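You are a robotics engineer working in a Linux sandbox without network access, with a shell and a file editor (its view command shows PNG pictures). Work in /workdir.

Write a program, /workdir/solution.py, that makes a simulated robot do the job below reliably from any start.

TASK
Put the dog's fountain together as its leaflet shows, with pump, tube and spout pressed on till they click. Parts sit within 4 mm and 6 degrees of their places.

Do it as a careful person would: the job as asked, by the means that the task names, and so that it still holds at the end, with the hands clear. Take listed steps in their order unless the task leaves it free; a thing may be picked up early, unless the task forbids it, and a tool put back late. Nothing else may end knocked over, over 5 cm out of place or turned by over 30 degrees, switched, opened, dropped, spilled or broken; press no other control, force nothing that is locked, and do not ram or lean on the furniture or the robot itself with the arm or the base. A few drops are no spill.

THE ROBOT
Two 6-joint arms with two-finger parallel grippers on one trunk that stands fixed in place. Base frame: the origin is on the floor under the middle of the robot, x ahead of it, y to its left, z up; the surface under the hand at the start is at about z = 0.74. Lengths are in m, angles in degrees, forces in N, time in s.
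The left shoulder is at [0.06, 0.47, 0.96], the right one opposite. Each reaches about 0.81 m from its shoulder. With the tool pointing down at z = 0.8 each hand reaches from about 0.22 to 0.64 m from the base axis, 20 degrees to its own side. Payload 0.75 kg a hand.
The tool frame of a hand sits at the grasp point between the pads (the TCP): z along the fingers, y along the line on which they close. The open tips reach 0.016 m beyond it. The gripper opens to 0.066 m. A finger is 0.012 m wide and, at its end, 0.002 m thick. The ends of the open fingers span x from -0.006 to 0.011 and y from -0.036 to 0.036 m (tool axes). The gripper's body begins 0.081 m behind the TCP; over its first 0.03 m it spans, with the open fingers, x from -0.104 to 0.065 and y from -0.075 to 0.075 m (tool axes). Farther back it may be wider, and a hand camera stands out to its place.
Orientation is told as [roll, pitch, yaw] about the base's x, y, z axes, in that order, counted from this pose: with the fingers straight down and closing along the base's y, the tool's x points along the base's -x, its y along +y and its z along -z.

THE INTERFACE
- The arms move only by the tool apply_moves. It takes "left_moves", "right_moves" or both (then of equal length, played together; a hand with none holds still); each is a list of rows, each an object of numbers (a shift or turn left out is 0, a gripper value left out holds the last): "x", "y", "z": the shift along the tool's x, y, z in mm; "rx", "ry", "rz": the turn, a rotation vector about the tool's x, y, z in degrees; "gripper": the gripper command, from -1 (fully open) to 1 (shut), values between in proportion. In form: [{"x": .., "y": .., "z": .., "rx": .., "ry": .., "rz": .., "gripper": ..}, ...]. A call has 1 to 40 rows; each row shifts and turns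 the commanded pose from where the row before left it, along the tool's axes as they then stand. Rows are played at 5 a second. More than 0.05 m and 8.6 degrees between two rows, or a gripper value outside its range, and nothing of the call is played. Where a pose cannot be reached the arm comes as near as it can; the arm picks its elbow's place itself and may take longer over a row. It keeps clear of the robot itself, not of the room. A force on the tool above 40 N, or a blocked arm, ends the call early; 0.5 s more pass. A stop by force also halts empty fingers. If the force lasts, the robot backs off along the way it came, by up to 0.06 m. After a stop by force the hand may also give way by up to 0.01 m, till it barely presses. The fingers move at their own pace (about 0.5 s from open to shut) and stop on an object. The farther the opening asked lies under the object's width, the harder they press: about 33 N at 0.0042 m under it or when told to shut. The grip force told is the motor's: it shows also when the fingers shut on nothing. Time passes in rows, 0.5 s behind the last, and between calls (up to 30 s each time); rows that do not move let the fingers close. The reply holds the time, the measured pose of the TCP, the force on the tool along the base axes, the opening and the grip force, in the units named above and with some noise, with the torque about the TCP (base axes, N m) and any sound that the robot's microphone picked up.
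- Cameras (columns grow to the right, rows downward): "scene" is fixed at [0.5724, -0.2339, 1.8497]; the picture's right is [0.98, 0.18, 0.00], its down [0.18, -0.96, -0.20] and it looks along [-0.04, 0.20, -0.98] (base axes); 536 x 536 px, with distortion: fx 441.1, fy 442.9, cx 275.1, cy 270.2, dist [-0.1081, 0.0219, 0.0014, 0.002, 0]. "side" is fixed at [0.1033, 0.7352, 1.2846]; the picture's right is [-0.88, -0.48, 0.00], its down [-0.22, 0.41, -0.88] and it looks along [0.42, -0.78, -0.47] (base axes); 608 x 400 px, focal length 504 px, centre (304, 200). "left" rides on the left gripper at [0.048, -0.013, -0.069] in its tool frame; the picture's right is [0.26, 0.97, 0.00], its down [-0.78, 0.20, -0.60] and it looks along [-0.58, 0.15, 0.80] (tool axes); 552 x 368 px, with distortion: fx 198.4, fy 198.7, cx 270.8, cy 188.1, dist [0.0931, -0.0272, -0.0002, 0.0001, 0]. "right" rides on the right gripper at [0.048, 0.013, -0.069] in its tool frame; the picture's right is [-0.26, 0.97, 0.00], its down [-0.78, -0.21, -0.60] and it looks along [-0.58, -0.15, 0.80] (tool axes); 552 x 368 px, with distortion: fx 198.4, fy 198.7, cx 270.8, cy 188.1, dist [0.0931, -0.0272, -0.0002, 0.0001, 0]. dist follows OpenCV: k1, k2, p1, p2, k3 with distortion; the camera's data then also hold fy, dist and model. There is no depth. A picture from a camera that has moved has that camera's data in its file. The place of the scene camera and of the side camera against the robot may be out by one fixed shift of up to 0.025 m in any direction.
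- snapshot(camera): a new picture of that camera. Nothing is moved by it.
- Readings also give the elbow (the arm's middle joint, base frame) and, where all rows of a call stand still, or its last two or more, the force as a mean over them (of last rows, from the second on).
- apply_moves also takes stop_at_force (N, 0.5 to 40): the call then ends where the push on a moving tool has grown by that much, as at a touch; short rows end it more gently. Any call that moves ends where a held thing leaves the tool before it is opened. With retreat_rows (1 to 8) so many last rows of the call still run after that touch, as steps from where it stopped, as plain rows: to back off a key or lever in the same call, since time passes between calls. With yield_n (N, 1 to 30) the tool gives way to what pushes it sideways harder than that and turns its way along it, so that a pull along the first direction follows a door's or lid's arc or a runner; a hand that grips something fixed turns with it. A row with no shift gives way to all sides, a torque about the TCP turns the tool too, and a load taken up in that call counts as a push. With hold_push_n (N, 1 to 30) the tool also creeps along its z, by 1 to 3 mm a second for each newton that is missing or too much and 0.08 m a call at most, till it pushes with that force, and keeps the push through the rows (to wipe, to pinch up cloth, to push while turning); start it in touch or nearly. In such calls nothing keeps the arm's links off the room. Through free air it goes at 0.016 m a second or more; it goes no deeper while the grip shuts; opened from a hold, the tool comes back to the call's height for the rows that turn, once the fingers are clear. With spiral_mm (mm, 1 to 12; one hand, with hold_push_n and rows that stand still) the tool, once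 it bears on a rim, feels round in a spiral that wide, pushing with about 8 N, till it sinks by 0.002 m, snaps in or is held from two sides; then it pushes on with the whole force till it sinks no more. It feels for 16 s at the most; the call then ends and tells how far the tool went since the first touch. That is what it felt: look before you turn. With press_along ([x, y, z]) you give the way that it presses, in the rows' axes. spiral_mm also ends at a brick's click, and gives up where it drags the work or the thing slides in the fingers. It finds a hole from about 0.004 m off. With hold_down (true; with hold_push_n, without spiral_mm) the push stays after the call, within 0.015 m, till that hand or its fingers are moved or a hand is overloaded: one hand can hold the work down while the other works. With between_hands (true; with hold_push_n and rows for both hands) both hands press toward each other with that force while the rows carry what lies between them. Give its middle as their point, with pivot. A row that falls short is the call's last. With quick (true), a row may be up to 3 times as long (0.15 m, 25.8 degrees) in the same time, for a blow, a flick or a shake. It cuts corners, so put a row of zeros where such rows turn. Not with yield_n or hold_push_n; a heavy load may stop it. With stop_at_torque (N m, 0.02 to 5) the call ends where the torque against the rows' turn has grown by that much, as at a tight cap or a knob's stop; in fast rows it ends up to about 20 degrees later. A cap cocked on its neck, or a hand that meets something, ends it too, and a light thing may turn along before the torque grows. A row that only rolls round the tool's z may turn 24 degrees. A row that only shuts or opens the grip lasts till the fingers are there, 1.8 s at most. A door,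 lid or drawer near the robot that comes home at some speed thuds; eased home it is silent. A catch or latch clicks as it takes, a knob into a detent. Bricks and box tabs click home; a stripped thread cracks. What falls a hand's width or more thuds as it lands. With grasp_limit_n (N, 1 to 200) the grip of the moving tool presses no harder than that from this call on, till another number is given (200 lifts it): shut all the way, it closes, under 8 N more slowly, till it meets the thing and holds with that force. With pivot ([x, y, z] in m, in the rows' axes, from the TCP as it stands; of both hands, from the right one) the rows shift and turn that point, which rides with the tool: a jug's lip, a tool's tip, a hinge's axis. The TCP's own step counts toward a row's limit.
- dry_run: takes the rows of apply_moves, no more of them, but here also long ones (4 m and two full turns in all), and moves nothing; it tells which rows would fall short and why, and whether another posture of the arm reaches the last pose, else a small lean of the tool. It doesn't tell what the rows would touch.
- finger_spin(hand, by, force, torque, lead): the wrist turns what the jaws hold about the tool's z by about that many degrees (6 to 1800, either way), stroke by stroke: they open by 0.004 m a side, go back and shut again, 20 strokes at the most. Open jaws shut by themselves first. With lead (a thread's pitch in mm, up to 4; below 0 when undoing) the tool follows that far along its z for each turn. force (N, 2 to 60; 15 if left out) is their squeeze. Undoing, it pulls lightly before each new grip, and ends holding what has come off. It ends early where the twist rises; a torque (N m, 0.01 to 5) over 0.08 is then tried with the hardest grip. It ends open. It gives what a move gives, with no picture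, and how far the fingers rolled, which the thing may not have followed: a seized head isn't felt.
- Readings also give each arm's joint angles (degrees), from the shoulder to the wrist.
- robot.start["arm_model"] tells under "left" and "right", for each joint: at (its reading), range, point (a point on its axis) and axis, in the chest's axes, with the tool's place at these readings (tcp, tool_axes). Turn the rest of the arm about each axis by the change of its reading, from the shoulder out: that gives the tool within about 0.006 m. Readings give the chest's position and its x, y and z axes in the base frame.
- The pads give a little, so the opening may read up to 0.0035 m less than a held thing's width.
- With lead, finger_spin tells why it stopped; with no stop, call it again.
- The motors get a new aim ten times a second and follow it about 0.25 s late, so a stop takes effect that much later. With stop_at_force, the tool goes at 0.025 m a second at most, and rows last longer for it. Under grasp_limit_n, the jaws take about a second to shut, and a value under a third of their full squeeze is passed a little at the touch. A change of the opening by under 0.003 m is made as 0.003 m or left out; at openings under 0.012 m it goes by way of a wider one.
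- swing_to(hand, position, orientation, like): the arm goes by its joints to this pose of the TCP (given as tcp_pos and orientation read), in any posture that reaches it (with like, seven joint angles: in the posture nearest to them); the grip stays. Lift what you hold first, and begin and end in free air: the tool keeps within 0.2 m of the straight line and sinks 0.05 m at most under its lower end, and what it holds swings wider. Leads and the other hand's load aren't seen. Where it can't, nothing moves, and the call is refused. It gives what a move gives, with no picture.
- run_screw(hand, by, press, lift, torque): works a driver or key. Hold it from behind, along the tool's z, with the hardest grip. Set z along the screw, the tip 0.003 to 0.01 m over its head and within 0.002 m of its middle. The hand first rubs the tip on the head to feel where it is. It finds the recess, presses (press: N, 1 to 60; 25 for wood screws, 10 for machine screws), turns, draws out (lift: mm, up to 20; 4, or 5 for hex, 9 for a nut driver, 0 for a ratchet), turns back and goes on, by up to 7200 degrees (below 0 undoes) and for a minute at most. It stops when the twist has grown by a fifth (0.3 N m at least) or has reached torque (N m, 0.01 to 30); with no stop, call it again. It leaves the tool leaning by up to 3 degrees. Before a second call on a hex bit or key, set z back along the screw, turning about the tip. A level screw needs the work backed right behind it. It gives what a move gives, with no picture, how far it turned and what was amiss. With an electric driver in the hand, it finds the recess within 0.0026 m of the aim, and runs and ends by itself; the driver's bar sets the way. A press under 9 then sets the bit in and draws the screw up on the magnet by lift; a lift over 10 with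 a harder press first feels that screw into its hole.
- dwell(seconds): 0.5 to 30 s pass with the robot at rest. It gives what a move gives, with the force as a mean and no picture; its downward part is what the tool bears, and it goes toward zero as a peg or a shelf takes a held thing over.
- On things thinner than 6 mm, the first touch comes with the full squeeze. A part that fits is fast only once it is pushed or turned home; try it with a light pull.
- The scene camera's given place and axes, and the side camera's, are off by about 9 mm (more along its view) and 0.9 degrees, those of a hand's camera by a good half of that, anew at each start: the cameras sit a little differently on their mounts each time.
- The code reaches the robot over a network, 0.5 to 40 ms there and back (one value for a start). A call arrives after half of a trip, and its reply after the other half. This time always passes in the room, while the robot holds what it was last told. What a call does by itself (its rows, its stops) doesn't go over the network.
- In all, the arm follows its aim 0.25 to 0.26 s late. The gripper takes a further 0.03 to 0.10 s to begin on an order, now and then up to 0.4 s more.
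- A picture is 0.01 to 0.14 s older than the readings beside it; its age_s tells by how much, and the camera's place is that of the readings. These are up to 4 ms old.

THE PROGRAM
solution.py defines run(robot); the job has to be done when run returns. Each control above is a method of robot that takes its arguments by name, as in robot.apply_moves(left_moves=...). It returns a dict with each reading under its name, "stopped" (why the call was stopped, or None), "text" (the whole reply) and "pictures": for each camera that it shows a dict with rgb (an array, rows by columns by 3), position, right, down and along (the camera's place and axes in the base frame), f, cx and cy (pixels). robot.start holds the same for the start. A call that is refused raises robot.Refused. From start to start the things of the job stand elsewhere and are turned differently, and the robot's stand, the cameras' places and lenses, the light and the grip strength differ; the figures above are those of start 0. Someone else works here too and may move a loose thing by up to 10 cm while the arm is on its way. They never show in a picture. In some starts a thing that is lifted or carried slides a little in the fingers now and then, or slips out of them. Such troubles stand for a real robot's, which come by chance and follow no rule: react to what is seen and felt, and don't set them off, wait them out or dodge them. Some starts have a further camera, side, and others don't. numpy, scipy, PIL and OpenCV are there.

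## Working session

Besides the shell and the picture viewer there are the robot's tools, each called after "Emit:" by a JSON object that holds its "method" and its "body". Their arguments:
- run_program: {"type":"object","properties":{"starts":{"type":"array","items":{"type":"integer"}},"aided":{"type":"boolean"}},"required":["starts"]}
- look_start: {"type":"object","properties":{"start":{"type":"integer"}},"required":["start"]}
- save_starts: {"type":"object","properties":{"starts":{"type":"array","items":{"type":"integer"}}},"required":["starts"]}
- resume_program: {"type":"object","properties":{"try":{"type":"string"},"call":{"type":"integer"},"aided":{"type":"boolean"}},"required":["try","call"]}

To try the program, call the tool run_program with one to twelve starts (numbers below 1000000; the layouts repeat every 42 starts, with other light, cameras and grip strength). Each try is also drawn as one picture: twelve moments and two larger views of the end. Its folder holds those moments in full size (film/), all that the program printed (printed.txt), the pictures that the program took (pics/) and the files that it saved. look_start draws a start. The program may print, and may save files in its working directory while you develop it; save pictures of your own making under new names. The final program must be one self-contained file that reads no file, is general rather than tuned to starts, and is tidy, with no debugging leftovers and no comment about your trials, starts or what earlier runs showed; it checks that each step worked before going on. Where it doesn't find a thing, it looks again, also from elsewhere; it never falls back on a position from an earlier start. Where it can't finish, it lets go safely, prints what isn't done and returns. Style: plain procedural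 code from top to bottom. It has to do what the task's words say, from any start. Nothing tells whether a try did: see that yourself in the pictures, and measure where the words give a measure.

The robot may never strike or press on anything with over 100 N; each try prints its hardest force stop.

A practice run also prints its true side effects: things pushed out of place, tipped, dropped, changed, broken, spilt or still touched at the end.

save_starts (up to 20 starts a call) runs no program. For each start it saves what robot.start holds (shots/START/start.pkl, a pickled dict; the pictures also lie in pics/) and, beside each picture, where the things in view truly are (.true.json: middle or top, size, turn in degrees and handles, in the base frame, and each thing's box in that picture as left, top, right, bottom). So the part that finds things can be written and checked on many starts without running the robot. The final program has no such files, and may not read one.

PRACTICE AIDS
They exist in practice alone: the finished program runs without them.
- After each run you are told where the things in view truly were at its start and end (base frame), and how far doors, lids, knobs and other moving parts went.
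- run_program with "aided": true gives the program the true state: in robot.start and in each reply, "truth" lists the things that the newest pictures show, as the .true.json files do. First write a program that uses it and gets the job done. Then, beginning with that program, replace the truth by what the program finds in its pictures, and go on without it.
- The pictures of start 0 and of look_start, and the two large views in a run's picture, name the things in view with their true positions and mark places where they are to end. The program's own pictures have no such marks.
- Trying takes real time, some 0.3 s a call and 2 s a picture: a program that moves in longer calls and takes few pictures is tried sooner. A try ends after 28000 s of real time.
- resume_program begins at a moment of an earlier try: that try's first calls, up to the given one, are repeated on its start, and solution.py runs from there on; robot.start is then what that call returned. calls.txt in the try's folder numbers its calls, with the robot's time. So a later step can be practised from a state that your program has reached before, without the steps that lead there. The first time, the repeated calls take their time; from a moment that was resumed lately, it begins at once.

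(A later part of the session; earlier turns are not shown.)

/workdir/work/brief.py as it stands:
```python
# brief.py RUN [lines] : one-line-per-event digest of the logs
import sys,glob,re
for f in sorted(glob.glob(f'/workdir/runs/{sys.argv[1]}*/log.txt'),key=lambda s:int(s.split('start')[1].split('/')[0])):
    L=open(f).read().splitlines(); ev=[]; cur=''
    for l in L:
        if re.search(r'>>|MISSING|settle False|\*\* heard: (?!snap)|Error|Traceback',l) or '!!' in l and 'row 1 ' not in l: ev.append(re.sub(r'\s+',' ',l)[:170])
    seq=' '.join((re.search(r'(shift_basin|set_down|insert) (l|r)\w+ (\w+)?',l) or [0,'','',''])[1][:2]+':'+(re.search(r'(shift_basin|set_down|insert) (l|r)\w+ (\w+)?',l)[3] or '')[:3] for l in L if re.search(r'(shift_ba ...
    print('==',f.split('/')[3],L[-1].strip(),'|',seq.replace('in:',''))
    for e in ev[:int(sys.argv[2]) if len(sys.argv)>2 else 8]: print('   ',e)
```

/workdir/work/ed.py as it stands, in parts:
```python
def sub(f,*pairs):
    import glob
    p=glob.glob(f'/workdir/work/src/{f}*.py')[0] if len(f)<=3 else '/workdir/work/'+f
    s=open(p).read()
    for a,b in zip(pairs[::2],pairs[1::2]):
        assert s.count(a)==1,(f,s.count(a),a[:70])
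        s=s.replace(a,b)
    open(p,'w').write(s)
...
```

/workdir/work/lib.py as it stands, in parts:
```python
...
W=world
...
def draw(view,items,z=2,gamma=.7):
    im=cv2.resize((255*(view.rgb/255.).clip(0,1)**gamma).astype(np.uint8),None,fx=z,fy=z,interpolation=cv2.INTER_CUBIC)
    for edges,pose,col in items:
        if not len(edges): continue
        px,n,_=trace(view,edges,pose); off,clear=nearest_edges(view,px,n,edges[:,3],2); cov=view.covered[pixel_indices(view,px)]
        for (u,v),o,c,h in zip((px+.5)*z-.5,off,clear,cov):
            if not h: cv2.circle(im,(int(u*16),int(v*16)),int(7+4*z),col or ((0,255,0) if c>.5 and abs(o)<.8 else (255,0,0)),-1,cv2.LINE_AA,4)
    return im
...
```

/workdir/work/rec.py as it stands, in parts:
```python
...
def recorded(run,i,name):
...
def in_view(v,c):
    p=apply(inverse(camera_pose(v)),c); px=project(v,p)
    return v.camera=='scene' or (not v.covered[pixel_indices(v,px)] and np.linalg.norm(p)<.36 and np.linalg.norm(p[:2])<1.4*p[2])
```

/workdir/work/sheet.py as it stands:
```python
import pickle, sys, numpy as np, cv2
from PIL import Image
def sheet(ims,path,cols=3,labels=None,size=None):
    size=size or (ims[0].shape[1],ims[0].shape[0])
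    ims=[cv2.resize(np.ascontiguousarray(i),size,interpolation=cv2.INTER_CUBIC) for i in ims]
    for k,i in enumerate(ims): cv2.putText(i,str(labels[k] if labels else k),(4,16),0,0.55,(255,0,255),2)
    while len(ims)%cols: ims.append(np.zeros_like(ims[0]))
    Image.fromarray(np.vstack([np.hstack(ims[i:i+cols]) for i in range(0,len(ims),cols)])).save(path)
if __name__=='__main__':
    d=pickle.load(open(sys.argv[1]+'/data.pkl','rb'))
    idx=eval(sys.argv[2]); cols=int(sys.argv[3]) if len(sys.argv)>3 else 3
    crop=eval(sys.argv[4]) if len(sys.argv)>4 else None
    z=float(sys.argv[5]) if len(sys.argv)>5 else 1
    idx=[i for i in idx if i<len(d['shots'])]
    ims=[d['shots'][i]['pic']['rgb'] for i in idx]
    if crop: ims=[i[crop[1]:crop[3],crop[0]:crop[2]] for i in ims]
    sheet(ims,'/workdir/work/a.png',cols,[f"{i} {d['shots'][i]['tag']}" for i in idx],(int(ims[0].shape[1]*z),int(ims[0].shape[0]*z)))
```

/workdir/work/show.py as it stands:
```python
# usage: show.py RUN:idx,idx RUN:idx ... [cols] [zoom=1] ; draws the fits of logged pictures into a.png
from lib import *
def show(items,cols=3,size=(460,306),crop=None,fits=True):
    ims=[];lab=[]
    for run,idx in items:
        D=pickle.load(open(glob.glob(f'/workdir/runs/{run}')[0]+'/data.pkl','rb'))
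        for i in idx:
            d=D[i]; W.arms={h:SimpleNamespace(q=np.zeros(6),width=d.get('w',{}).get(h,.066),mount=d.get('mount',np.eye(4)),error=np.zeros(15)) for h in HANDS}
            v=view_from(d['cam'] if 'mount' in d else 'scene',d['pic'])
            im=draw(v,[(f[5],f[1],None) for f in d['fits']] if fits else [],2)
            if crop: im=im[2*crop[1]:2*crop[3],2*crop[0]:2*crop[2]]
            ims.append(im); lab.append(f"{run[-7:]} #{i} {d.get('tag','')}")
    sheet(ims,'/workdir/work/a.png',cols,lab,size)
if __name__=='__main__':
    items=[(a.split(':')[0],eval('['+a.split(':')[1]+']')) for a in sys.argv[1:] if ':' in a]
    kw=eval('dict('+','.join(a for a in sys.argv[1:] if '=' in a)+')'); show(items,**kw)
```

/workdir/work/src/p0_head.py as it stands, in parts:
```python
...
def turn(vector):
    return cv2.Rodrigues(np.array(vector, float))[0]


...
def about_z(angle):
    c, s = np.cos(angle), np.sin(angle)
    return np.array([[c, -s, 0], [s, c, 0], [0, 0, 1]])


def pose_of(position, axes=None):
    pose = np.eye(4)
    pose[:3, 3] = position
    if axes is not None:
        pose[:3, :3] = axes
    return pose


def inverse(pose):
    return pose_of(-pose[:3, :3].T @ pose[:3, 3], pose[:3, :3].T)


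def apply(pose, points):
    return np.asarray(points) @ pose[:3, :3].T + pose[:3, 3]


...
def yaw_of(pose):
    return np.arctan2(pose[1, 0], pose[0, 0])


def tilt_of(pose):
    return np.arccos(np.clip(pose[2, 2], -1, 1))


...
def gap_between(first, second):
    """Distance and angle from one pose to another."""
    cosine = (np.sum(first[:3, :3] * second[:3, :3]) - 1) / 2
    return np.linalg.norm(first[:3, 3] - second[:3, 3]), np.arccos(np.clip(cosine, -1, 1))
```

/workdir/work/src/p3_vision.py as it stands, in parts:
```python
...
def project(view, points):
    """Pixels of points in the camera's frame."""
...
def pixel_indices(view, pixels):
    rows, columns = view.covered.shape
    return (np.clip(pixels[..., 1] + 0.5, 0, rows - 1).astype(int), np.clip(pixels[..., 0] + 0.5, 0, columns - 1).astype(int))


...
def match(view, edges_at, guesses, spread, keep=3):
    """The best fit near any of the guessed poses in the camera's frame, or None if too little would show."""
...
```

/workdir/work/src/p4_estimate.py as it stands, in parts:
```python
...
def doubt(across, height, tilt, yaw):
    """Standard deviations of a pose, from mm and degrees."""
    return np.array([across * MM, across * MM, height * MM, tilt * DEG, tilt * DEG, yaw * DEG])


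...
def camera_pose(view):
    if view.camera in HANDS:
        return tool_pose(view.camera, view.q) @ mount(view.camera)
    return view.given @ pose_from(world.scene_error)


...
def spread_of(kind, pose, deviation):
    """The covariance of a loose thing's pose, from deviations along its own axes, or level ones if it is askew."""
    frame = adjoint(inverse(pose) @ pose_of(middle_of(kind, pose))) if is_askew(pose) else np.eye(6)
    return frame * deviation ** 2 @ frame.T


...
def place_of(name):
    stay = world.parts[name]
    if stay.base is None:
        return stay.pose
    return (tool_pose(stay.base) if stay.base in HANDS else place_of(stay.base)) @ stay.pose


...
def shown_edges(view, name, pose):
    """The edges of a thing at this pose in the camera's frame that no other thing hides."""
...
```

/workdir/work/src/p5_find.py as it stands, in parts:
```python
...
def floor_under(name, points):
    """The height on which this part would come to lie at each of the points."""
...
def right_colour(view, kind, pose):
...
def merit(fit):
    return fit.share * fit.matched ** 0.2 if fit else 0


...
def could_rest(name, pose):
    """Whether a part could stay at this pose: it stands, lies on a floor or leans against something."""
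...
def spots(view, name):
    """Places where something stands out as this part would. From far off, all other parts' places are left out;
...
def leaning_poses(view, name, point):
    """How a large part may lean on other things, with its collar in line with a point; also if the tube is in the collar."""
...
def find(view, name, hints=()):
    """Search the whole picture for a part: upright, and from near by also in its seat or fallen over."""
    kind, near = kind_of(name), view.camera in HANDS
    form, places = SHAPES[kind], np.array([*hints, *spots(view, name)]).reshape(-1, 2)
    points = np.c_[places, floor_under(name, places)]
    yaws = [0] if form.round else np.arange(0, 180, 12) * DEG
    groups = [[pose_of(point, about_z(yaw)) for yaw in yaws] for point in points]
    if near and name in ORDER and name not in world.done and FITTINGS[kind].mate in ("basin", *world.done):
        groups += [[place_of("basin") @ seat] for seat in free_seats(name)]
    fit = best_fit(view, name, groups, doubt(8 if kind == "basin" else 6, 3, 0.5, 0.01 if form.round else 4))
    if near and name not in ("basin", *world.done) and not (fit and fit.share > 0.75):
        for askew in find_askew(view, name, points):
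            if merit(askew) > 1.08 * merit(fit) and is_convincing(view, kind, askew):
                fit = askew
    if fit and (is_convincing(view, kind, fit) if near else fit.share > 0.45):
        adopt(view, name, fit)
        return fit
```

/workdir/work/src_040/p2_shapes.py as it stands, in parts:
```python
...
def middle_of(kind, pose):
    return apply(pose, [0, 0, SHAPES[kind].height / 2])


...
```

```bash
cd /workdir/work; cat src/p9*.py; cat dbg.py
```

```text
# ---------------------------------------------------------------- handling

# Where to try for an opening that was missed. Pictures leave most doubt along the tool's x.
GROPING = np.array([(0, 0, 0), (-2, 0, 0), (2, 0, 0), (0.5, 1.5, 0), (-0.5, -1.5, 0), (-4, 0, 0), (4, 0, 0), (-2, 1.7, 0), (2, -1.7, 0)]) * MM


def approach(hand, name, grasp):
    """Bring the open jaws down round a thing, looking on the way. Returns the tool's pose in the thing's frame."""
    take_turn(hand)
    set_jaws(hand, opening_for(name))
    planned = place_of(name) @ grasp
    above = corners_of(name)[:, 2].max() - apply(planned, PINCH)[2] + 0.014
    travel(hand, raised(planned, above + 0.025))
    for height in (above + 0.025, above):
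        # From here, a part that has fallen over may well be hidden.
        if not (look(hand, name) or is_askew(place_of(name))) or gap_between(place_of(name) @ grasp, planned)[0] > 0.02:
            world.parts[name].seen = False
            raise Trouble(f"the {name} is not where it was")
        goal = place_of(name) @ grasp
        if height > above:
            glide(hand, raised(goal, above), 0.01)
        settle(hand, raised(goal, above), PINCH, 1.5 * MM, 4 * MM)
    if sink(hand, goal, PINCH, 2 * MM) > 5 * MM:
        world.shunned.append(goal)
        raise Trouble(f"the fingers do not get down round the {name}")
    settle(hand, goal, PINCH, 0.9 * MM, 1.2 * MM)


def is_held(hand, name):
    """The opening tells; as the jaws stop short on the foam, there the squeeze or the picture has to."""
    if name == "ring":
        return world.arms[hand].squeeze > 0.4 or world.parts[name].seen
    return abs(world.arms[hand].width + 1.2 * MM - FITTINGS[kind_of(name)].width) < 3 * MM


def pick_up(hand, name, grasp):
    fitting = FITTINGS[kind_of(name)]
    approach(hand, name, grasp)
    if name == "ring":
        # The foam is only nipped; the jaws take a while to come to rest on it.
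        set_jaws(hand, 0.05, grasp_limit_n=1.5)
        take_readings(world.robot.dwell(seconds=2.5))
    else:
        set_jaws(hand, 0, grasp_limit_n=200)
    if not is_held(hand, name):
        empty = world.arms[hand].width < 1.5 * MM
        set_jaws(hand, opening_for(name))
        world.parts[name].seen = False
        world.shunned.append(tool_pose(hand))
        if empty and is_askew(place_of(name)):
            refute(name)
        raise Trouble(f"the fingers did not get hold of the {name}")
    held = inverse(tool_pose(hand)) @ place_of(name)
    held = shifted(held, [0, -apply(held, [0, 0, fitting.grip])[1], 0])
    world.source = place_of(name)
    new_stay(name, held, CREEP, hand)
    glide(hand, raised(tool_pose(hand), 0.02), 0.005)
    rise(hand)
    check_hold(hand, name, np.r_[np.array([0.6, 0.4, 2.5]) * MM, np.array([1.5, 3, 3]) * DEG])


def check_hold(hand, name, deviation=CREEP):
    """Look at the part in a hand, and make sure that it is still there."""
    loosen(world.parts[name], deviation)
    look(hand, name)
    if not is_held(hand, name):
        raise Trouble(f"the {name} has slipped in the fingers")


def look_at_fountain(hand):
    """Take the fountain's place afresh, as this hand sees it from where it is."""
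    loosen(world.parts["basin"], doubt(1.5, 1, 1, 0.7))
    if name := held_by(hand):
        loosen(world.parts[name], CREEP)
    look(hand, *filter(None, [name]), fountain_top())
    if not world.parts["basin"].seen:
        raise Trouble("the basin is not where it was")


def let_go(hand, name):
    """Open the jaws and draw the hand straight up."""
    pose = place_of(name)
    set_jaws(hand, opening_for(name))
    glide(hand, raised(tool_pose(hand), SHAPES[kind_of(name)].height * (name != "basin") / 2 + 0.04), 0.01)
    return pose


def set_down(hand, name, spots=()):
    """Put the part in a hand down on the board: at one of these poses, or else wherever that can be done."""
    plans = (plan_release(hand, name, choice) for choice in chain([spots], askew_places(name), [[world.source]]))
    if not (plan := next(filter(None, plans), None)):
        raise Trouble(f"there is no room to set the {name} down")
    travel(hand, raised(plan.target @ inverse(world.parts[name].pose), 0.03))
    loosen(world.parts[name], CREEP)
    look(hand, name)
    goal, foot = plan.target @ inverse(world.parts[name].pose), world.parts[name].pose[:3, 3]
    glide(hand, raised(goal, 0.018), 0.01)
    sink(hand, goal, foot, -4 * MM)
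    relax(hand)
    loosen(new_stay(name, let_go(hand, name), SHIFTS[0]), SHIFTS[0])
    look(hand, name)


def shift_basin(plan):
    """Pinch the basin's wall, lift that side a little and slide it over the board."""
    hand = plan.hand
    approach(hand, "basin", plan.grasp)
    set_jaws(hand, 0, grasp_limit_n=200)
    if not 1.5 * MM < world.arms[hand].width < 9 * MM:
        raise Trouble("the fingers did not get hold of the basin")
    goal = plan.target @ inverse(place_of("basin")) @ tool_pose(hand)
    glide(hand, raised(tool_pose(hand), 0.012), 0.004)
    glide(hand, raised(goal, 0.012), 0.01)
    lead = np.zeros(3)
    for _ in range(2):
        lead += (goal[:3, 3] - tool_pose(hand)[:3, 3]) * [0.9, 0.9, 0]
        follow(hand, [shifted(raised(goal, 0.012), lead)])
    glide(hand, raised(tool_pose(hand), goal[2, 3] - tool_pose(hand)[2, 3]), 0.004)
    new_stay("basin", resting("basin", tool_pose(hand) @ inverse(goal) @ plan.target)[0], doubt(8, 0.3, 0.2, 5))
    let_go(hand, "basin")
    look(hand, "basin")


def aim(name, seat):
    """The tool's pose that brings the held part to its seat, in line with what it goes onto."""
    mate = FITTINGS[kind_of(name)].mate
    pose = place_of("basin") @ seat
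    if mate != "basin":
        top = [seat[0, 3], 0, SHAPES[mate].height]
        off = apply(place_of(mate), top) - apply(place_of("basin") @ FITTINGS[mate].seats[0], top)
        pose = shifted(pose, off * [1, 1, 0])
    return pose @ inverse(world.parts[name].pose)


def feed_in(hand, name, seat, offset):
    """Line the held part up above each opening and lower it. Returns how high above its seat it came to rest."""
    fitting, large = FITTINGS[kind_of(name)], not SHAPES[kind_of(name)].round
    for number, entry in enumerate(fitting.entries):
        if number == 0:
            glide(hand, raised(aim(name, seat), entry + 9 * MM), 0.01)
            check_hold(hand, name)
            goal, foot = shifted(aim(name, seat), offset), world.parts[name].pose[:3, 3]
        elif (height := sink(hand, goal, foot, entry + 7 * MM)) > entry + 10 * MM:
            return height
        settle(hand, raised(goal, entry + 5 * MM), foot, 1.5 * MM if number else 0.5 * MM, 2 * MM, (0.4 if large else 3) * DEG)
    return twist_on(hand, goal, foot, entry) if name == "ring" else sink(hand, goal, foot, -4 * MM)


def twist_on(hand, goal, foot, entry):
    """The nipped ring is too narrow for the pump: let it round out at the mouth, and twist it down in loose jaws."""
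    sink(hand, goal, foot, entry - 1.5 * MM)
    settle(hand, raised(goal, entry - MM), foot, MM, 2.5 * MM, 5 * DEG)
    set_jaws(hand, 0.0545, grasp_limit_n=200)
    take_readings(world.robot.dwell(seconds=1))
    for height, twist in ((19, 8), (14, -8), (9, 8), (6, 0)):
        axes = about_z(twist * DEG) @ goal[:3, :3]
        nudge(hand, pose_of(apply(goal, foot) + [0, 0, height * MM] - axes @ foot, axes), foot, free=False)
    return 0


def press_home(hand, name, seat, clicks):
    """Push harder and harder till the click. The wrist leans against any drift to the side."""
    q, start, foot = world.arms[hand].q.copy(), tool_pose(hand), world.parts[name].pose[:3, 3]
    middle = apply(between(start, aim(name, seat), 0.5), PINCH)
    for force in range(9, 40, 3):
        now = apply(tool_pose(hand), PINCH)
        drift = now - middle
        if world.clicks > clicks or np.hypot(*drift[:2]) > 4.5 * MM or drift[2] < -8 * MM or gap_between(start, tool_pose(hand))[1] > 7 * DEG:
            break
        q[[3, 4]] -= 0.5 * np.linalg.solve(jacobian(hand, q, now)[:2, [3, 4]], drift[:2])
        bear_down(hand, q, foot, force)
    return world.clicks > clicks


def insert(hand, name, seat):
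    """Put the part in a hand into its seat."""
    fitting, clicks = FITTINGS[kind_of(name)], world.clicks
    travel(hand, raised(aim(name, seat), max(fitting.entries[0] + 0.025, 0.06)))
    if SHAPES[kind_of(name)].round:
        look_at_fountain(hand)
    if not any(feed_in(hand, name, seat, about_z(yaw_of(tool_pose(hand))) @ offset) < fitting.home for offset in GROPING):
        raise Trouble(f"the {name} does not go in")
    clicked = fitting.clicks and press_home(hand, name, seat, clicks)
    if name != "ring":
        relax(hand)
    if fitting.clicks and not clicked:
        raise Trouble(f"the {name} does not click")
    let_go(hand, name)
    confirm(hand, name, seat)


def off_seat(pose, seat):
    """How far a part is beside and above its seat, both given in the basin's frame."""
    off = apply(pose, [0, 0, 0.01]) - apply(seat, [0, 0, 0.01])
    return np.hypot(off[0], off[1]), abs(off[2])


def confirm(hand, name, seat):
    """Count a part as fitted if it has clicked or is seen to sit in its seat; else it is loose again."""
    seat = pose_of(seat[:3, 3])
    if FITTINGS[kind_of(name)].clicks:
        new_stay(name, seat, doubt(0.3, 0.5, 0.5, 0.1), "basin")
    else:
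        loosen(world.parts["basin"], doubt(2, 1, 1, 1))
        if name == "ring":
            free_ring(hand)
        new_stay(name, seat, doubt(2, 3, 3, 2), "basin")
        if not (look(hand, name) or look_at(hand, name)):
            lose(name)
            raise Trouble(f"the {name} is not in its seat")
        stay = world.parts[name]
        if max(off_seat(stay.pose, seat)) > 3.4 * MM or tilt_of(stay.pose) > 6 * DEG:
            new_stay(name, place_of(name), doubt(2, 2, 3, 2)).seen = True
            raise Trouble(f"the {name} does not sit right")
        stay.guess, stay.weight = seat, np.diag(doubt(1.2, 1, 0.5, 1) ** -2)
        solve()
    world.done.append(name)


def free_ring(hand):
    """As long as the ring is seen to be wedged on the pump, stroke it level with the shut fingers."""
    for _ in range(4):
        if not look_for_wedge(hand):
            return
        if not (poses := plan_stroke(hand)):
            break
        set_jaws(hand, 0, grasp_limit_n=200)
        travel(hand, raised(poses[0], 0.025))
        settle(hand, raised(poses[0], 0.012), FINGERTIPS, 1.2 * MM, 3 * MM, 5 * DEG)
        for pose in poses:
            nudge(hand, pose, FINGERTIPS, free=False)
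        glide(hand, raised(tool_pose(hand), 0.055), 0.01)
        set_jaws(hand, OPEN)
    raise Trouble("the ring is wedged on the pump")


# ---------------------------------------------------------------- the job

def fetch(name):
    """Take a part in the hand that can fit it, or else do what makes that possible."""
    fitting, place = FITTINGS[kind_of(name)], place_of(name)
    if name in ("pump", "ring", "tube", "tray") and not any(map(over_basin, loose_parts()[1:])):
        coming = ORDER[ORDER.index(name):3 if name != "tray" else None]
        if plan := plan_shift(coming, 1.5 if name in ("pump", "tray") else 5):
            return shift_basin(plan)
    plan = plan_fitting(name, place)
    moved, relay = name, None
    if tilt_of(place) > (35 if plan and name != "tube" else 10) * DEG:
        relay = plan_righting(name, 0) or plan_righting(name, 4 * MM) or plan_righting(name, 8 * MM)
    elif plan is None or plan.cost > 6 + fitting.relay:
        relay = plan_relay(name, plan.cost if plan else np.inf)
        if not (plan or relay):
            moved, relay = plan_clearing()
    if relay:
        pick_up(relay.hand, moved, relay.grasp)
        return set_down(relay.hand, moved, [relay.target])
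    if plan is None:
        raise Trouble(f"there is no way to bring the {name} to its seat")
    if not SHAPES[kind_of(name)].round and not over_basin(name):
        # The part will hide the basin, so look at that first from where the hand will then be.
        take_turn(plan.hand)
        tools = np.array([plan.target @ pose_of(0, about_z(yaw)) @ plan.grasp for yaw in (0, np.pi)])
        travel(plan.hand, raised(tools[np.argmin(effort(plan.hand, tools))], fitting.entries[0] + 0.02))
        look_at_fountain(plan.hand)
    pick_up(plan.hand, name, plan.grasp)


def over_basin(name):
    return beyond_footprint("basin", place_of("basin"), place_of(name)[:3, 3]) < 0


def advance(name):
    """One move on the way to having this part in its place."""
    if "peg" not in world.parts:
        get_bearings()
    survey()
    pose = inverse(place_of("basin")) @ place_of(name)
    for seat in free_seats(name):
        beside, above = off_seat(pose, seat)
        seated = max(beside, above) < 3 * MM and tilt_of(pose) < 5 * DEG and not FITTINGS[kind_of(name)].clicks
        if seated or name == "ring" and beside < 0.025:
            look_at(hand := nearest_hand(place_of(name)[:3, 3]), name, distance=0.16)
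            return confirm(hand, name, seat)
    fetch(name)
    if (hand := world.parts[name].base) in HANDS:
        if plan := plan_release(hand, name, [place_of("basin") @ seat for seat in free_seats(name)]):
            return insert(hand, name, inverse(place_of("basin")) @ plan.target)
        world.shunned.append(world.source @ inverse(world.parts[name].pose))
        raise Trouble(f"the {name} cannot be fitted as it is held")


def regroup():
    """After a mishap: put down what a hand still holds, and lift both hands clear."""
    for hand, arm in world.arms.items():
        if (name := held_by(hand)) and (arm.width < 1.5 * MM or name == "ring" and not is_held(hand, name)):
            lose(name)
        if name := held_by(hand):
            look(hand, name)
            set_down(hand, name)
        elif arm.width < 0.01:
            set_jaws(hand, opening_for("basin"))
        rise(hand)
        set_jaws(hand, OPEN)


def attempt(step, *arguments):
    try:
        step(*arguments)
    except (Trouble, world.robot.Refused) as trouble:
        print(f"Trouble: {trouble}.")
        return False
    return True


def build():
    for name in ORDER[len(world.done):]:
        for _ in range(10):
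            if name not in world.done and not attempt(advance, name) and not any(attempt(regroup) for _ in range(3)):
                break
        if name not in world.done:
            break
    for hand in HANDS:
        attempt(set_jaws, hand, OPEN)
        attempt(park, hand)
    left = [name for name in ORDER if name not in world.done]
    print(f"Not fitted: {', '.join(left)}." if left else "The fountain is put together.")


def run(robot):
    world.robot = robot
    start_knowledge(robot.start)
    build()
# dev wrapper: logs and records everything; never part of the final program
import lib
from lib import *
import functools, traceback
G=lib.__dict__
LOG=open('log.txt','w'); S=SimpleNamespace(n=0,shots=[],truth=None,depth=0,t=0,cur=None)
def out(*a): print(f'{S.n:4d}','  '*S.depth+' '.join(str(x) for x in a),file=LOG,flush=True)
class Proxy:
    def __init__(s,r): s.r=r; s.start=r.start; s.Refused=r.Refused
    def __getattr__(s,k):
        f=getattr(s.r,k)
        def g(**kw):
            o=f(**kw); S.n+=1; S.t=o.get('time_s',S.t)
            if o.get('stopped'):
                S.truth=o.get('truth'); out('!!',o['stopped'][:70],'w',o.get('left_gripper_width'),o.get('right_gripper_width'),f't={S.t}',*[tr(n) for n,s in W.parts.items() if s.base in HANDS])
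            for l in o['text'].splitlines():
                if l.startswith('heard'): out('**',l)
            S.truth=o.get('truth')
            if k=='snapshot':
                S.truth=o.get('truth'); c=kw['camera']
                S.cur=dict(n=S.n,cam=c,pic=o['pictures'][c],truth=S.truth,fits=[]); S.shots.append(S.cur)
            return o
        return g
def wrapf(name,pre=None,post=None,nest=True):
    f=G[name]
    def g(*a,**k):
        if pre: out(name,pre(*a,**k))
        S.depth+=nest
        try: r=f(*a,**k)
        finally: S.depth-=nest
        if post: 
            t=post(r,*a,**k)
            if t is not None: out(name,t)
        return r
    G[name]=g
def lean_of(g): return np.arctan2(-g[2,0],-g[2,2])/DEG
def mm(v): return np.round(np.array(v)*1000,1)
def tr(name):
    if not S.truth: return ''
    B=[t for t in S.truth if 'basin' in t['name']]; r=''
    for t in S.truth:
        if true_pose(t)[0]==kind_of(name):
            if B and name!='basin' and np.hypot(*(np.array(t['centre'])-B[0]['centre'])[:2])<.09:
                d=about_z(-B[0]['yaw']*DEG)[:2,:2]@(np.array(t['centre'])-B[0]['centre'])[:2]
                r+=f" T{mm(d)} z{(t['foot_top_z'][0]-.75)*1000:.0f} t{t['tilt']:.0f}"+(f" y{wrap(t['yaw']-B[0]['yaw'],180):.0f}" if name in('tray','plate') else '')
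            elif name in W.parts and np.hypot(*(np.array(t['centre'])-place_of(name)[:3,3])[:2])<.05: r+=f" T{mm(t['centre'])} t{t['tilt']:.0f}"
    return r
def p_sight(r,view,name,*a):
    if r: S.cur['fits'].append((name,r.pose,r.share,r.matched,r.surprise,shown_edges(view,name,r.pose)))
def p_look(r,hand,*wanted,**k):
    S.cur.update(q={h:W.arms[h].q.copy() for h in HANDS},w={h:W.arms[h].width for h in HANDS},tag=' '.join(wanted),mount=mount(hand),places={n:place_of(n) for n in W.parts},eye=tool_pose(hand)@mount(hand))
    t=f'#{len(S.shots)-1} {hand[0]} {"ok" if r else "MISSING"} '
    for name,pose,sh,m,su,_ in S.cur['fits']:
        if name in wanted or su>25:
            t+=f' {name[:4]}:{sh:.2f}/{m:.0f}/{su:.0f}'
            if name in wanted and name in W.parts: t+=str(mm((S.cur['eye']@pose)[:3,3]-place_of(name)[:3,3]))
        else: t+=' '+name[:2]
    for n in wanted:
        if n in W.parts and W.parts[n].base=='basin': t+=f' | off{mm(W.parts[n].pose[:3,3])} t{tilt_of(W.parts[n].pose)/DEG:.1f}'
        if n in W.parts and W.parts[n].base in HANDS: t+=f' | in{mm(apply(inverse(W.parts[n].pose),PINCH))} t{tilt_of(place_of(n))/DEG:.1f}'
        t+=tr(n)
    return t
def miss(hand,goal,point): return mm(apply(tool_pose(hand),point)-apply(goal,point))
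wrapf('sight',post=p_sight,nest=False); wrapf('look',post=p_look,nest=False)
wrapf('find',post=lambda r,v,n,h=(): f'{n} {v.camera} '+(f'{r.share:.2f} {mm(place_of(n)[:3,3])} t{tilt_of(place_of(n))/DEG:.0f}'+tr(n) if r else 'NONE') if W.done or len(S.shots)>1 or not r else None)
wrapf('advance',pre=lambda n:f'{n} t={S.t:.0f} cpu={time.process_time():.0f}')
wrapf('pick_up',pre=lambda h,n,g:f'{h} {n} lean {lean_of(g):.0f} at {mm(place_of(n)[:3,3])}',post=lambda r,h,n,g:f'w={W.arms[h].width*1000:.1f}')
wrapf('set_down',pre=lambda h,n,s=():f'{h} {n} {s and mm(s[0][:3,3])}')
wrapf('shift_basin',pre=lambda p:f'{p.hand} {mm(place_of("basin")[:2,3])} -> {mm(p.target[:2,3])} r{gap_between(p.target,place_of("basin"))[1]/DEG:.0f}',post=lambda r,p:f'missed by {np.array(gap_between(p.target,place_of("basin")))/[MM,DEG]}')
wrapf('insert',pre=lambda h,n,s:f'{h} {n} d={distance_from(h,place_of("basin")[:3,3]):.3f}')
wrapf('settle',post=lambda r,h,g,p,*a:None if r and len(a)<3 else f'{r} {miss(h,g,p)} yaw {yaw_of(tool_pose(h)@inverse(g))/DEG:.1f} ang {gap_between(g,tool_pose(h))[1]/DEG:.1f}'+(tr(held_by(h)) if held_by(h) else ''))
wrapf('sweep',pre=lambda n,v:n); wrapf('regroup',pre=lambda:[round(W.arms[h].width*1000,1) for h in HANDS])
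wrapf('look_for_wedge',post=lambda r,h:f'>> wedge {tilt_of(place_of("ring"))/DEG:.0f}'+tr('ring') if r else 'no'+tr('ring'))
wrapf('sink',post=lambda r,h,g,p,f:None if f>0 and r<f+.002 else f'{miss(h,g,p)} F{W.arms[h].force}')
wrapf('press_home',post=lambda r,h,n,s,c:f'{r} {miss(h,aim(n,s),W.parts[n].pose[:3,3])} F{W.arms[h].force} cmd {S.force}')
_bd=G['bear_down']; S.force=0
def bd(h,g,p,f): S.force=f; return _bd(h,g,p,f)
G['bear_down']=bd
_sj=G['set_jaws']
def sj(h,w,**k):
    _sj(h,w,**k)
    if held_by(h)=='ring' and w>0: out('jaws',round(W.arms[h].width*1000,1),tr('ring'))
G['set_jaws']=sj
S.plays=[]; S.wanted=None
_play=G['play']
def play_(h,commands,rest=0):
    a=W.arms[h]; f=sys._getframe(1); rec=dict(n=S.n,h=h,q0=a.q.copy(),c0=a.command.copy(),cs=np.array(commands),by=f.f_code.co_name,up=f.f_back.f_code.co_name,load=held_by(h),t0=S.t,trim=a.trim.copy(),fw=a.forward.copy())
    if rec['by']=='nudge': rec.update(wanted=f.f_locals['wanted'].copy(),lift=f.f_locals['lift'],free=f.f_locals['free'],miss=f.f_locals['miss'].copy())
    try: return _play(h,commands,rest)
    finally: rec.update(q1=a.q.copy(),F=a.force.copy(),t1=S.t); S.plays.append(rec)
G['play']=play_
def checkpoint():
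    pickle.dump({k:v for k,v in vars(W).items() if k not in('robot','view','spins')},open(f'ck_{S.n}.pkl','wb'))
_adv=G['advance']
def adv(n): checkpoint(); return _adv(n)
G['advance']=adv
_tk=G['take_readings']
def _print(*a): out('>>',*a); print(*a)
G['print']=_print
def run(robot):
    t0=time.time()
    try:
        if os.path.exists('/workdir/work/hook.py'): exec(open('/workdir/work/hook.py').read(),globals())
        if robot.start.get('time_s',1)>0:
            f=open('/workdir/work/resume.txt').read().strip(); vars(W).update(pickle.load(open('/workdir/runs/'+f,'rb'))); S.n=int(f.split('_')[-1][:-4]); W.robot=Proxy(robot); W.spins=cycle((0,110,-110,55,-55)); G['build']()
        else: G['run'](Proxy(robot))
    except StopAsyncIteration: out('>> practice ends early')
    except Exception: out(traceback.format_exc()); raise
    finally:
        out(f'end t={S.t:.0f} real={time.time()-t0:.0f} cpu={time.process_time():.0f}'); pickle.dump(S.shots,open('data.pkl','wb')); pickle.dump(S.plays,open('plays.pkl','wb'))
```

```bash
cd /workdir/work; cp -r src src_044; cat tf3.py rec.py; cat lib.py; python3 show.py 041_start5:88,90 cols=2
```

```text
from rec import *
run,name=sys.argv[1:3]; ims=[];lab=[]
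for i in eval(sys.argv[3]):
    v,T=recorded(run,i,name); t0=time.time()
    if v.camera=='scene' or not T: continue
    c=np.array(T[0]['centre']); f=find(v,name)
    print(run,i,'in view' if in_view(v,c) else 'out',f'{time.time()-t0:.0f}s',f and f"{f.share:.2f}/{f.extent:.0f} e{(middle_of(name,place_of(name))-c)*1000} t{tilt_of(place_of(name))/DEG:.0f}/{T[0]['tilt']}",flush=True)
# recorded pictures with the program's knowledge at that time
from lib import *
import copy
_c={}
def recorded(run,i,name):
    if run not in _c: _c[run]=[pickle.load(open(f'/workdir/runs/{run}/{f}.pkl','rb')) for f in('data','plays')]
    D,P=_c[run]; d=D[i]
    cks=sorted(int(f.split('_')[-1][:-4]) for f in glob.glob(f'/workdir/runs/{run}/ck_*.pkl'))
    ck=max(c for c in cks if c<=d['n']); vars(W).update(pickle.load(open(f'/workdir/runs/{run}/ck_{ck}.pkl','rb')))
    W.__dict__.setdefault('losses',[]); W.refuted=[]
    W.parts.pop(name,None)
    for h in HANDS:
        r=[p for p in P if p['h']==h and p['n']<d['n']]; W.arms[h].q=r[-1]['q1']; W.arms[h].width=d.get('w',{}).get(h,.066)
    T=[t for t in d['truth'] if true_pose(t)[0]==kind_of(name)]
    return view_from(d['cam'],d['pic']),T
TUBES=[('039_start0',range(50,81)),('039_start2',range(37,52)),('039_start28',range(34,55)),('039_start8',range(40,60)),('040_start0',[35,36,37,38,43,44]),('040_start2',range(36,56)),('040_start28',range(38,50)),('040_start8',range(43,70))]
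def in_view(v,c):
    p=apply(inverse(camera_pose(v)),c); px=project(v,p)
    return v.camera=='scene' or (not v.covered[pixel_indices(v,px)] and np.linalg.norm(p)<.36 and np.linalg.norm(p[:2])<1.4*p[2])
# dev: load production sources into this namespace
import sys, pickle, glob, time, os
sys.path.insert(0,'/workdir/work')
for _f in sorted(glob.glob('/workdir/work/src/p*.py')): exec(compile(open(_f).read(),_f,'exec'))
np.set_printoptions(precision=1,suppress=True,linewidth=200)
from sheet import sheet
W=world
TRUE={'basin':'basin','pump':'pump','ring':'ring','tube':'tube','tray':'tray','filter':'carbon','plate':'plate','cap':'cap','board':'board'}
def true_pose(t):
    k=[k for k,v in TRUE.items() if v in t['name']]
    if not k: return None,None
    k=k[0]; p=np.array(t['centre'],float); p[2]=t['foot_top_z'][0] if k!='board' else .75
    if t['tilt'] and k!='board': p[2]=t['centre'][2]-SHAPES[k].height/2
    yaw=t['yaw']*DEG if SHAPES[k].core.any() else 0
    if k=='board': yaw=wrap(yaw+np.pi/2,np.pi)
    return k,pose_of(p,about_z(yaw))
def draw(view,items,z=2,gamma=.7):
    im=cv2.resize((255*(view.rgb/255.).clip(0,1)**gamma).astype(np.uint8),None,fx=z,fy=z,interpolation=cv2.INTER_CUBIC)
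    for edges,pose,col in items:
        if not len(edges): continue
        px,n,_=trace(view,edges,pose); off,clear=nearest_edges(view,px,n,edges[:,3],2); cov=view.covered[pixel_indices(view,px)]
        for (u,v),o,c,h in zip((px+.5)*z-.5,off,clear,cov):
            if not h: cv2.circle(im,(int(u*16),int(v*16)),int(7+4*z),col or ((0,255,0) if c>.5 and abs(o)<.8 else (255,0,0)),-1,cv2.LINE_AA,4)
    return im
def around(view,im,name,pose,z,size=235):
    f=SHAPES[kind_of(name)]; V=apply(pose,[0,0,f.height/2]); u,v=project(view,V)*z; r=int(z*view.focal[0]*(max(f.half.max(),f.height/2)*1.25+.008)/np.linalg.norm(V))
    return cv2.resize(cv2.getRectSubPix(im,(2*r,2*r),(float(u),float(v))),(size,size),interpolation=cv2.INTER_AREA)
```

View /workdir/work/a.png

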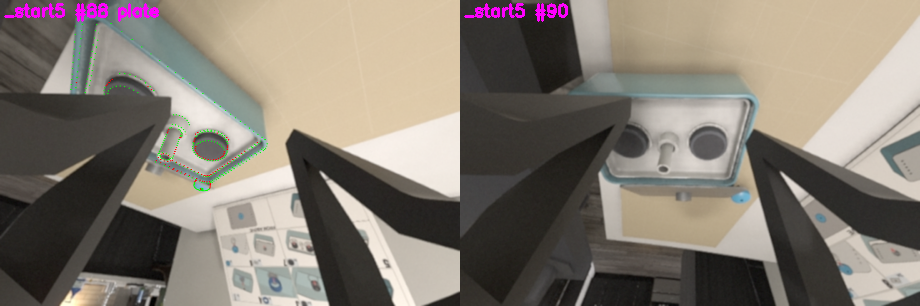

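```bash
cd /workdir/work; python3 brief.py 041_start5 200 | tail -60 | cut -c1-170; python3 show.py 041_start5:82,83,84,85,86,87,89,91,92 cols=3
```

```text
     691 >> Trouble: the plate is not in sight.
     699 look #137 r MISSING tr ba fi se tu
     702 look #138 r MISSING tr fi se ca tu
     705 look #139 r MISSING tr ba fi se tu
     749 look #151 r MISSING tr ba se fi tu
     752 look #152 r MISSING tr ba se ca
     755 look #153 r MISSING tr ba fi se ca
     762 look #155 l MISSING tr ba se tu ca
     765 look #156 l MISSING tr ba fi
     772 look #158 r MISSING tr ba fi se tu
     775 look #159 r MISSING tr ba fi se ca tu
     786 look #162 r MISSING tr ba se fi tu T[407. -98. 794.] t30
     789 look #163 r MISSING tr ba se ca T[407. -98. 794.] t30
     792 look #164 r MISSING tr ba se fi T[407. -98. 794.] t30
     799 look #166 l MISSING tr ba se tu ca
     802 look #167 l MISSING tr ba fi
     835 look #176 l MISSING tr ba se fi tu ca
     838 look #177 l MISSING tr ba plat:0.73/12/3[-1.6 -4.2 -2.8] se tu
     893 >> Trouble: the plate is not in sight.
     907 >> Trouble: there is no way to bring the plate to its seat.
     915 look #199 l MISSING tr ba se ca
     918 look #200 l MISSING tr ba se ca
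     921 >> Trouble: there is no way to bring the plate to its seat.
     929 look #203 r MISSING tr ba se fi tu
     932 look #204 r MISSING tr ba se ca
     935 look #205 r MISSING tr ba se fi ca
     967 look #214 l MISSING tr ba se fi tu ca
     975 look #216 l MISSING tr ba se
     975 >> Trouble: the plate is not where it was.
     984 look #218 l MISSING tr ba se ca
     987 look #219 l MISSING tr ba se ca
     990 look #220 l MISSING tr ba se fi ca tu
    1033 look #232 r MISSING tr ba fi se ca
    1036 look #233 r MISSING tr ba se ca tu
    1043 look #235 l MISSING tr ba se tu ca
    1046 look #236 l MISSING tr ba fi
    1053 look #238 r MISSING tr ba fi se tu
    1056 look #239 r MISSING tr fi se ca tu
    1059 look #240 r MISSING tr ba fi se ca
    1070 look #243 r MISSING tr ba se fi tu T[407. -98. 794.] t30
    1073 look #244 r MISSING tr ba se ca T[407. -98. 794.] t30
    1076 look #245 r MISSING tr ba se fi T[407. -98. 794.] t30
    1083 look #247 l MISSING tr ba se tu ca
    1086 look #248 l MISSING tr ba fi
    1093 look #250 r MISSING tr ba fi se tu T[407. -98. 794.] t30
    1096 look #251 r MISSING tr ba fi se ca tu T[407. -98. 794.] t30
    1120 >> Trouble: the plate is not in sight.
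    1128 look #260 l MISSING ba tu ca | off[ 0.5 -1.5 44.3] t0.3 T[ 0.7 -1.2] z46 t0 y0
    1131 look #261 l MISSING ba tu ca | off[ 0.5 -1.5 44.3] t0.3 T[ 0.7 -1.2] z46 t0 y0
    1143 look #265 l MISSING ba tu ca | off[ 0.5 -1.5 44.3] t0.3 T[ 0.7 -1.2] z46 t0 y0
    1146 look #266 l MISSING ba tu | off[ 0.5 -1.5 44.3] t0.3 T[ 0.7 -1.2] z46 t0 y0
    1158 look #270 l MISSING ba tu ca | off[ 0.5 -1.5 44.3] t0.3 T[ 0.7 -1.2] z46 t0 y0
    1161 look #271 l MISSING ba tu | off[ 0.5 -1.5 44.3] t0.3 T[ 0.7 -1.2] z46 t0 y0
    1176 look #276 l MISSING tr ca
    1184 look #278 l MISSING 
    1184 >> Trouble: the plate is not where it was.
    1193 look #280 l MISSING plat:0.51/82/6[-1.1 -1. -1.5] tr ca
    1201 look #282 l MISSING 
    1201 >> Trouble: the plate is not where it was.
    1207 >> Not fitted: plate, cap.
```

View /workdir/work/a.png

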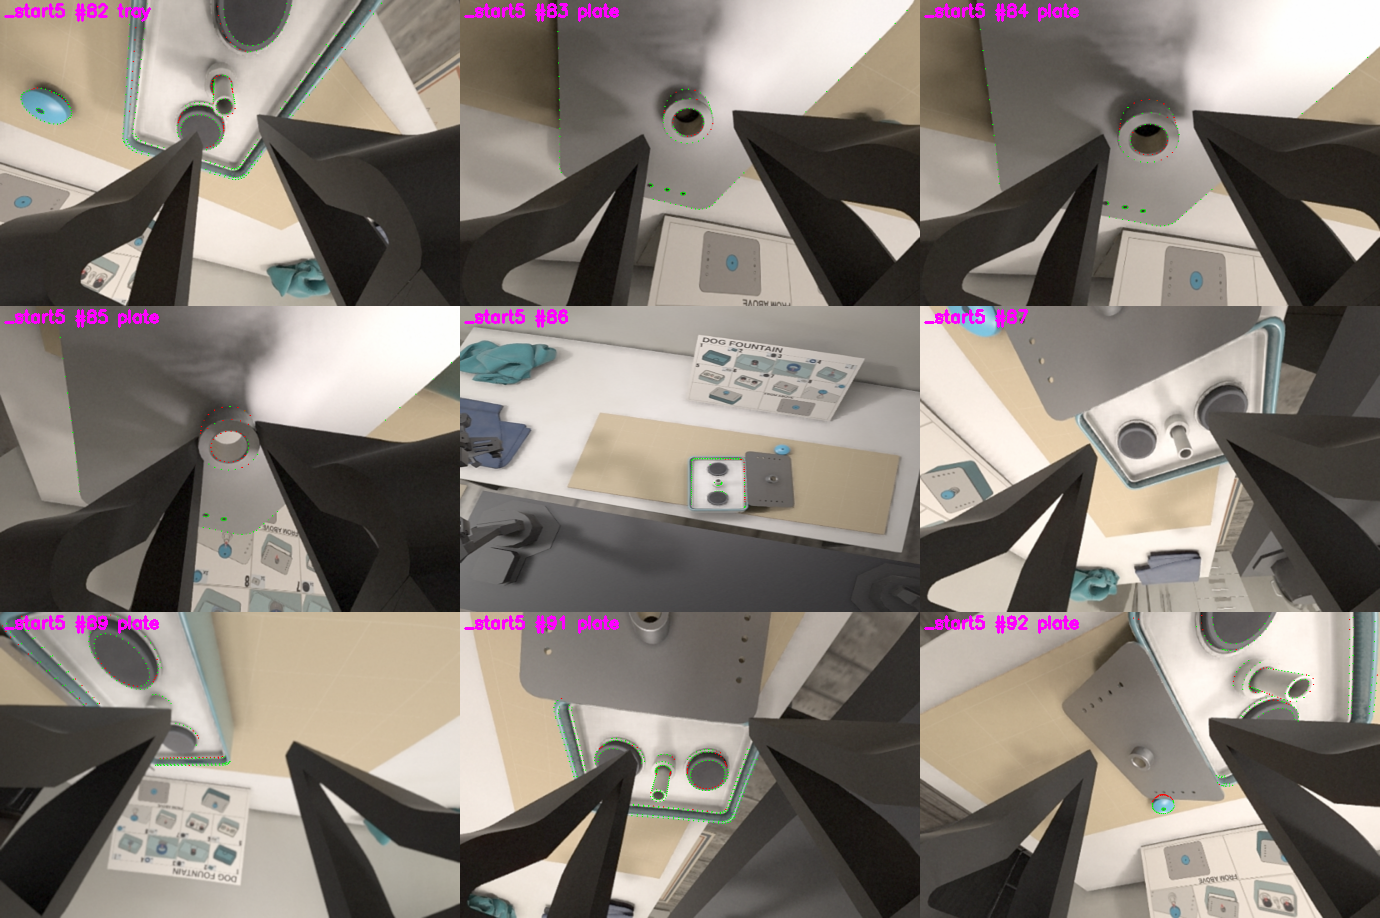

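```bash
cd /workdir/work; export OMP_NUM_THREADS=1 OPENBLAS_NUM_THREADS=1; (timeout 500 python3 tf3.py 041_start5 plate "[92,91,162]" &  timeout 500 python3 tf3.py 041_start5 plate "[163,164,243]"; wait)
```

```text
041_start5 163 in view 71s None
041_start5 92 in view 97s None
041_start5 164 in view 55s None
041_start5 91 in view 57s None
041_start5 243 in view 37s None
041_start5 162 in view 25s None
```

```bash
cd /workdir/work; export OMP_NUM_THREADS=1 OPENBLAS_NUM_THREADS=1; cat > t.py <<'E'
from rec import *
v,T=recorded('041_start5',92,'plate'); print(T[0]); c=np.array(T[0]['centre'])
print('basin',place_of('basin')[:3,3]*1000,yaw_of(place_of('basin'))/DEG)
sp=np.array(list(spots(v,'plate'))); print(sp*1000); print(floor_under('plate',sp)*1000)
# true pose guess
best=None; ims=[]
for head in range(0,360,15):
    pose=pose_of(c,turn(np.array([np.cos(head*DEG),np.sin(head*DEG),0])*T[0]['tilt']*DEG)@about_z(T[0]['yaw']*DEG))@pose_of([0,0,-.012])
    f=match(v,lambda p:shown_edges(v,'plate',p),[inverse(camera_pose(v))@pose],spread_of('plate',pose,doubt(5,4,4,4)))
    if f and (best is None or merit(f)>merit(best)): best=f; bh=head
P=camera_pose(v)@best.pose
print(bh,best.share,best.extent,P[:3,3]*1000,tilt_of(P)/DEG,right_colour(v,'plate',best.pose),could_rest('plate',P))
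where=pixel_indices(v,project(v,apply(best.pose,SHAPES['plate'].flesh))); print(np.median(v.rgb[where][~v.covered[where]],axis=0)/v.white*100)
cv2.imwrite('a.png',draw(v,[(shown_edges(v,'plate',best.pose),best.pose,None)])[...,::-1])
pickle.dump(P,open('plate.pkl','wb'))
pts=np.c_[sp,floor_under('plate',sp)]
for p in pts[:5]:
    for g in leaning_poses(v,'plate',p+[0,0,.02]):
        d=[min(gap_between(x@pose_of(0,about_z(a)),P) for a in (0,)) for x in g]; d=[(gap_between(x,P)[0]*1000,min(gap_between(x@pose_of(0,about_z(a)),P)[1] for a in (0,np.pi))/DEG) for x in g]
        print(np.array(min(d,key=lambda e:e[0]+e[1])),end=' ')
    print()
E
python3 t.py
```

```text
{'name': 'drinking plate', 'centre': [0.407, -0.098, 0.794], 'size': [0.212, 0.152, 0.025], 'yaw': -166.0, 'tilt': 30, 'foot_top_z': [0.745, 0.843]}
basin [358.9  25.1 749.9] 12.952063389908034
[[370.  42.]
 [314.  14.]
 [344.  -2.]
 [308. -22.]
 [352.  12.]
 [288. -74.]]
[817.9 817.9 817.9 817.9 817.9 750. ]
345 0.745137787381725 584 [407.9 -99.6 783.6] 29.608026430814615 True True
[46.1 45.  43.2]
[156.    5.4] [148.1  29.8] [148.1  29.8] [147.  36.] [148.6  29.8] [148.6  29.8] [148.6  29.8] [148.6  29.8] 
[161.3   5.4] [155.5  29.8] [157.4  24.8] [149.4  36. ] [150.9  29.8] [150.9  29.8] [150.9  29.8] [150.9  29.8] 
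[138.2   5.4] [136.1  29.8] [135.   24.8] [130.4  35.1] [122.7  29.8] [122.7  29.8] [122.7  29.8] [122.7  29.8] 
[145.    5.4] [145.1  29.8] [140.8  24.8] [134.2  35.1] [132.4  29.8] [132.4  29.8] [132.4  29.8] [132.4  29.8] 
[143.8   5.4] [139.1  29.8] [140.7  24.8] [135.7  35.1] [129.7  29.8] [129.7  29.8] [129.7  29.8] [129.7  29.8] 
```

View /workdir/work/a.png

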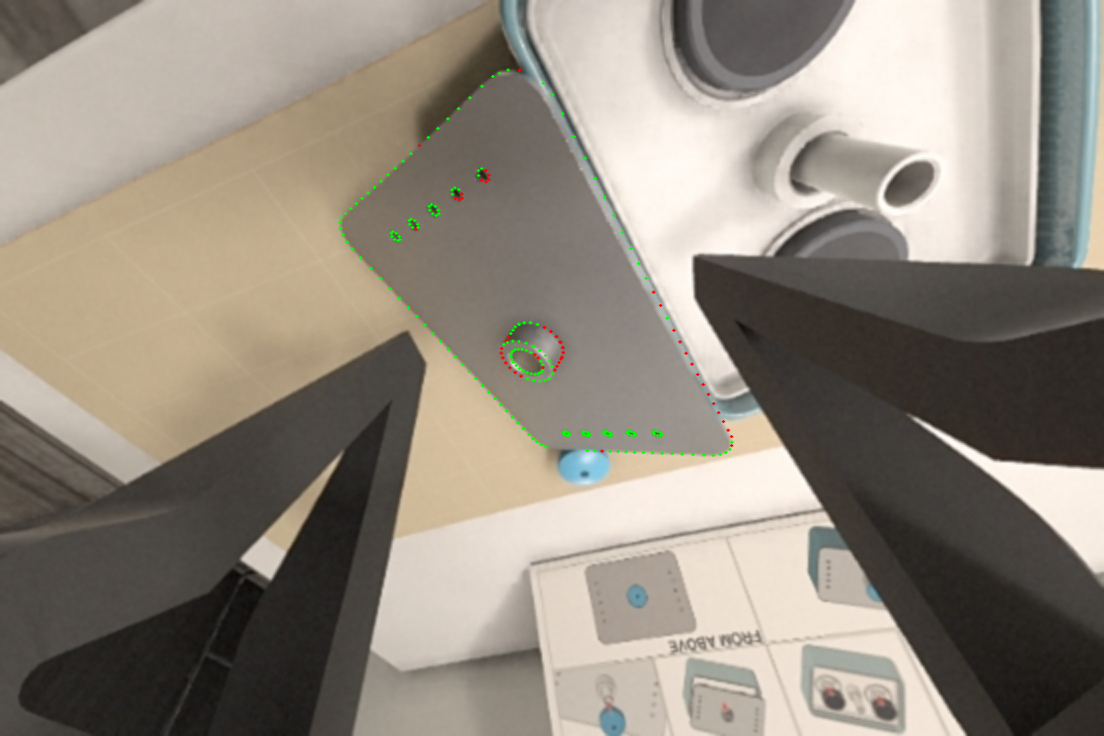

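```bash
cd /workdir/work; export OMP_NUM_THREADS=1 OPENBLAS_NUM_THREADS=1; cat ed.py; cat > e.py <<'E'
from ed import *
sub('p5','''    """Search the whole picture for a part: upright, and from near by also in its seat or fallen over."""''',
'''    """Search the whole picture for a part: upright, and from near by also in its seat or fallen over.
    A large part that was lost shows from far off how it leans."""''',
'''    if near and name not in ("basin", *world.done) and not (fit and fit.share > 0.75):''',
'''    telling = near or not form.round and name in dict(world.losses)
    if telling and name not in ("basin", *world.done) and not (fit and fit.share > 0.75):''')
E
python3 e.py; cat > tf3.py <<'E'
from rec import *
run,name=sys.argv[1:3]; ims=[];lab=[]
for i in eval(sys.argv[3]):
    v,T=recorded(run,i,name); t0=time.time(); W.losses=[(name,0)]
    if (v.camera=='scene')!=('scene' in sys.argv) or not T: continue
    c=np.array(T[0]['centre']); f=find(v,name)
    print(run,i,'in view' if in_view(v,c) else 'out',f'{time.time()-t0:.0f}s',f and f"{f.share:.2f}/{f.extent:.0f} e{(middle_of(name,place_of(name))-c)*1000} t{tilt_of(place_of(name))/DEG:.0f}/{T[0]['tilt']}",flush=True)
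E
for s in 1 2 28 3 8; do echo $s; grep -n "dropp\|FORCED\|forced\|find \(tray\|plate\) scene" ../runs/041_start$s/log.txt | head -5 | cut -c1-140; done; timeout 500 python3 tf3.py 041_start5 plate "[86]" scene
```

```text
def sub(f,*pairs):
    import glob
    p=glob.glob(f'/workdir/work/src/{f}*.py')[0] if len(f)<=3 else '/workdir/work/'+f
    s=open(p).read()
    for a,b in zip(pairs[::2],pairs[1::2]):
        assert s.count(a)==1,(f,s.count(a),a[:70])
        s=s.replace(a,b)
    open(p,'w').write(s)
def fn(f,name,new):
    "replace a whole top-level function"
    import glob,re
    p=glob.glob(f'/workdir/work/src/{f}*.py')[0]; s=open(p).read()
    m=re.search(r'^def '+name+r'\(.*?(?=^\S|\Z)',s,re.S|re.M); assert m,name
    s=s[:m.start()]+(new.strip('\n')+'\n\n\n' if new.strip() else '')+s[m.end():]
    open(p,'w').write(s.rstrip('\n')+'\n')
1
66: 239 >> Trouble: dropped.
146: 523 >> Trouble: dropped.
149: 529   find tray scene NONE
150: 529   find plate scene NONE
170: 580   find tray scene NONE
2
56: 207 >> Trouble: dropped.
115: 400 >> Trouble: dropped.
118: 406   find tray scene NONE
28
52: 188 >> Trouble: dropped.
3
71: 250 >> Trouble: dropped.
157: 520 >> Trouble: dropped.
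160: 526   find plate scene 0.84 [487.6 -81.9 750. ] t0 T[489. -91. 762.] t0
8
65: 233 >> Trouble: dropped.
134: 462 >> Trouble: dropped.
137: 468   find tray scene 0.62 [523.5 259.3 750. ] t0 T[522. 243. 771.] t5
167: 543   find tray scene 0.62 [523.5 259.3 750. ] t0 T[522. 243. 771.] t5
041_start5 86 in view 8s None
```

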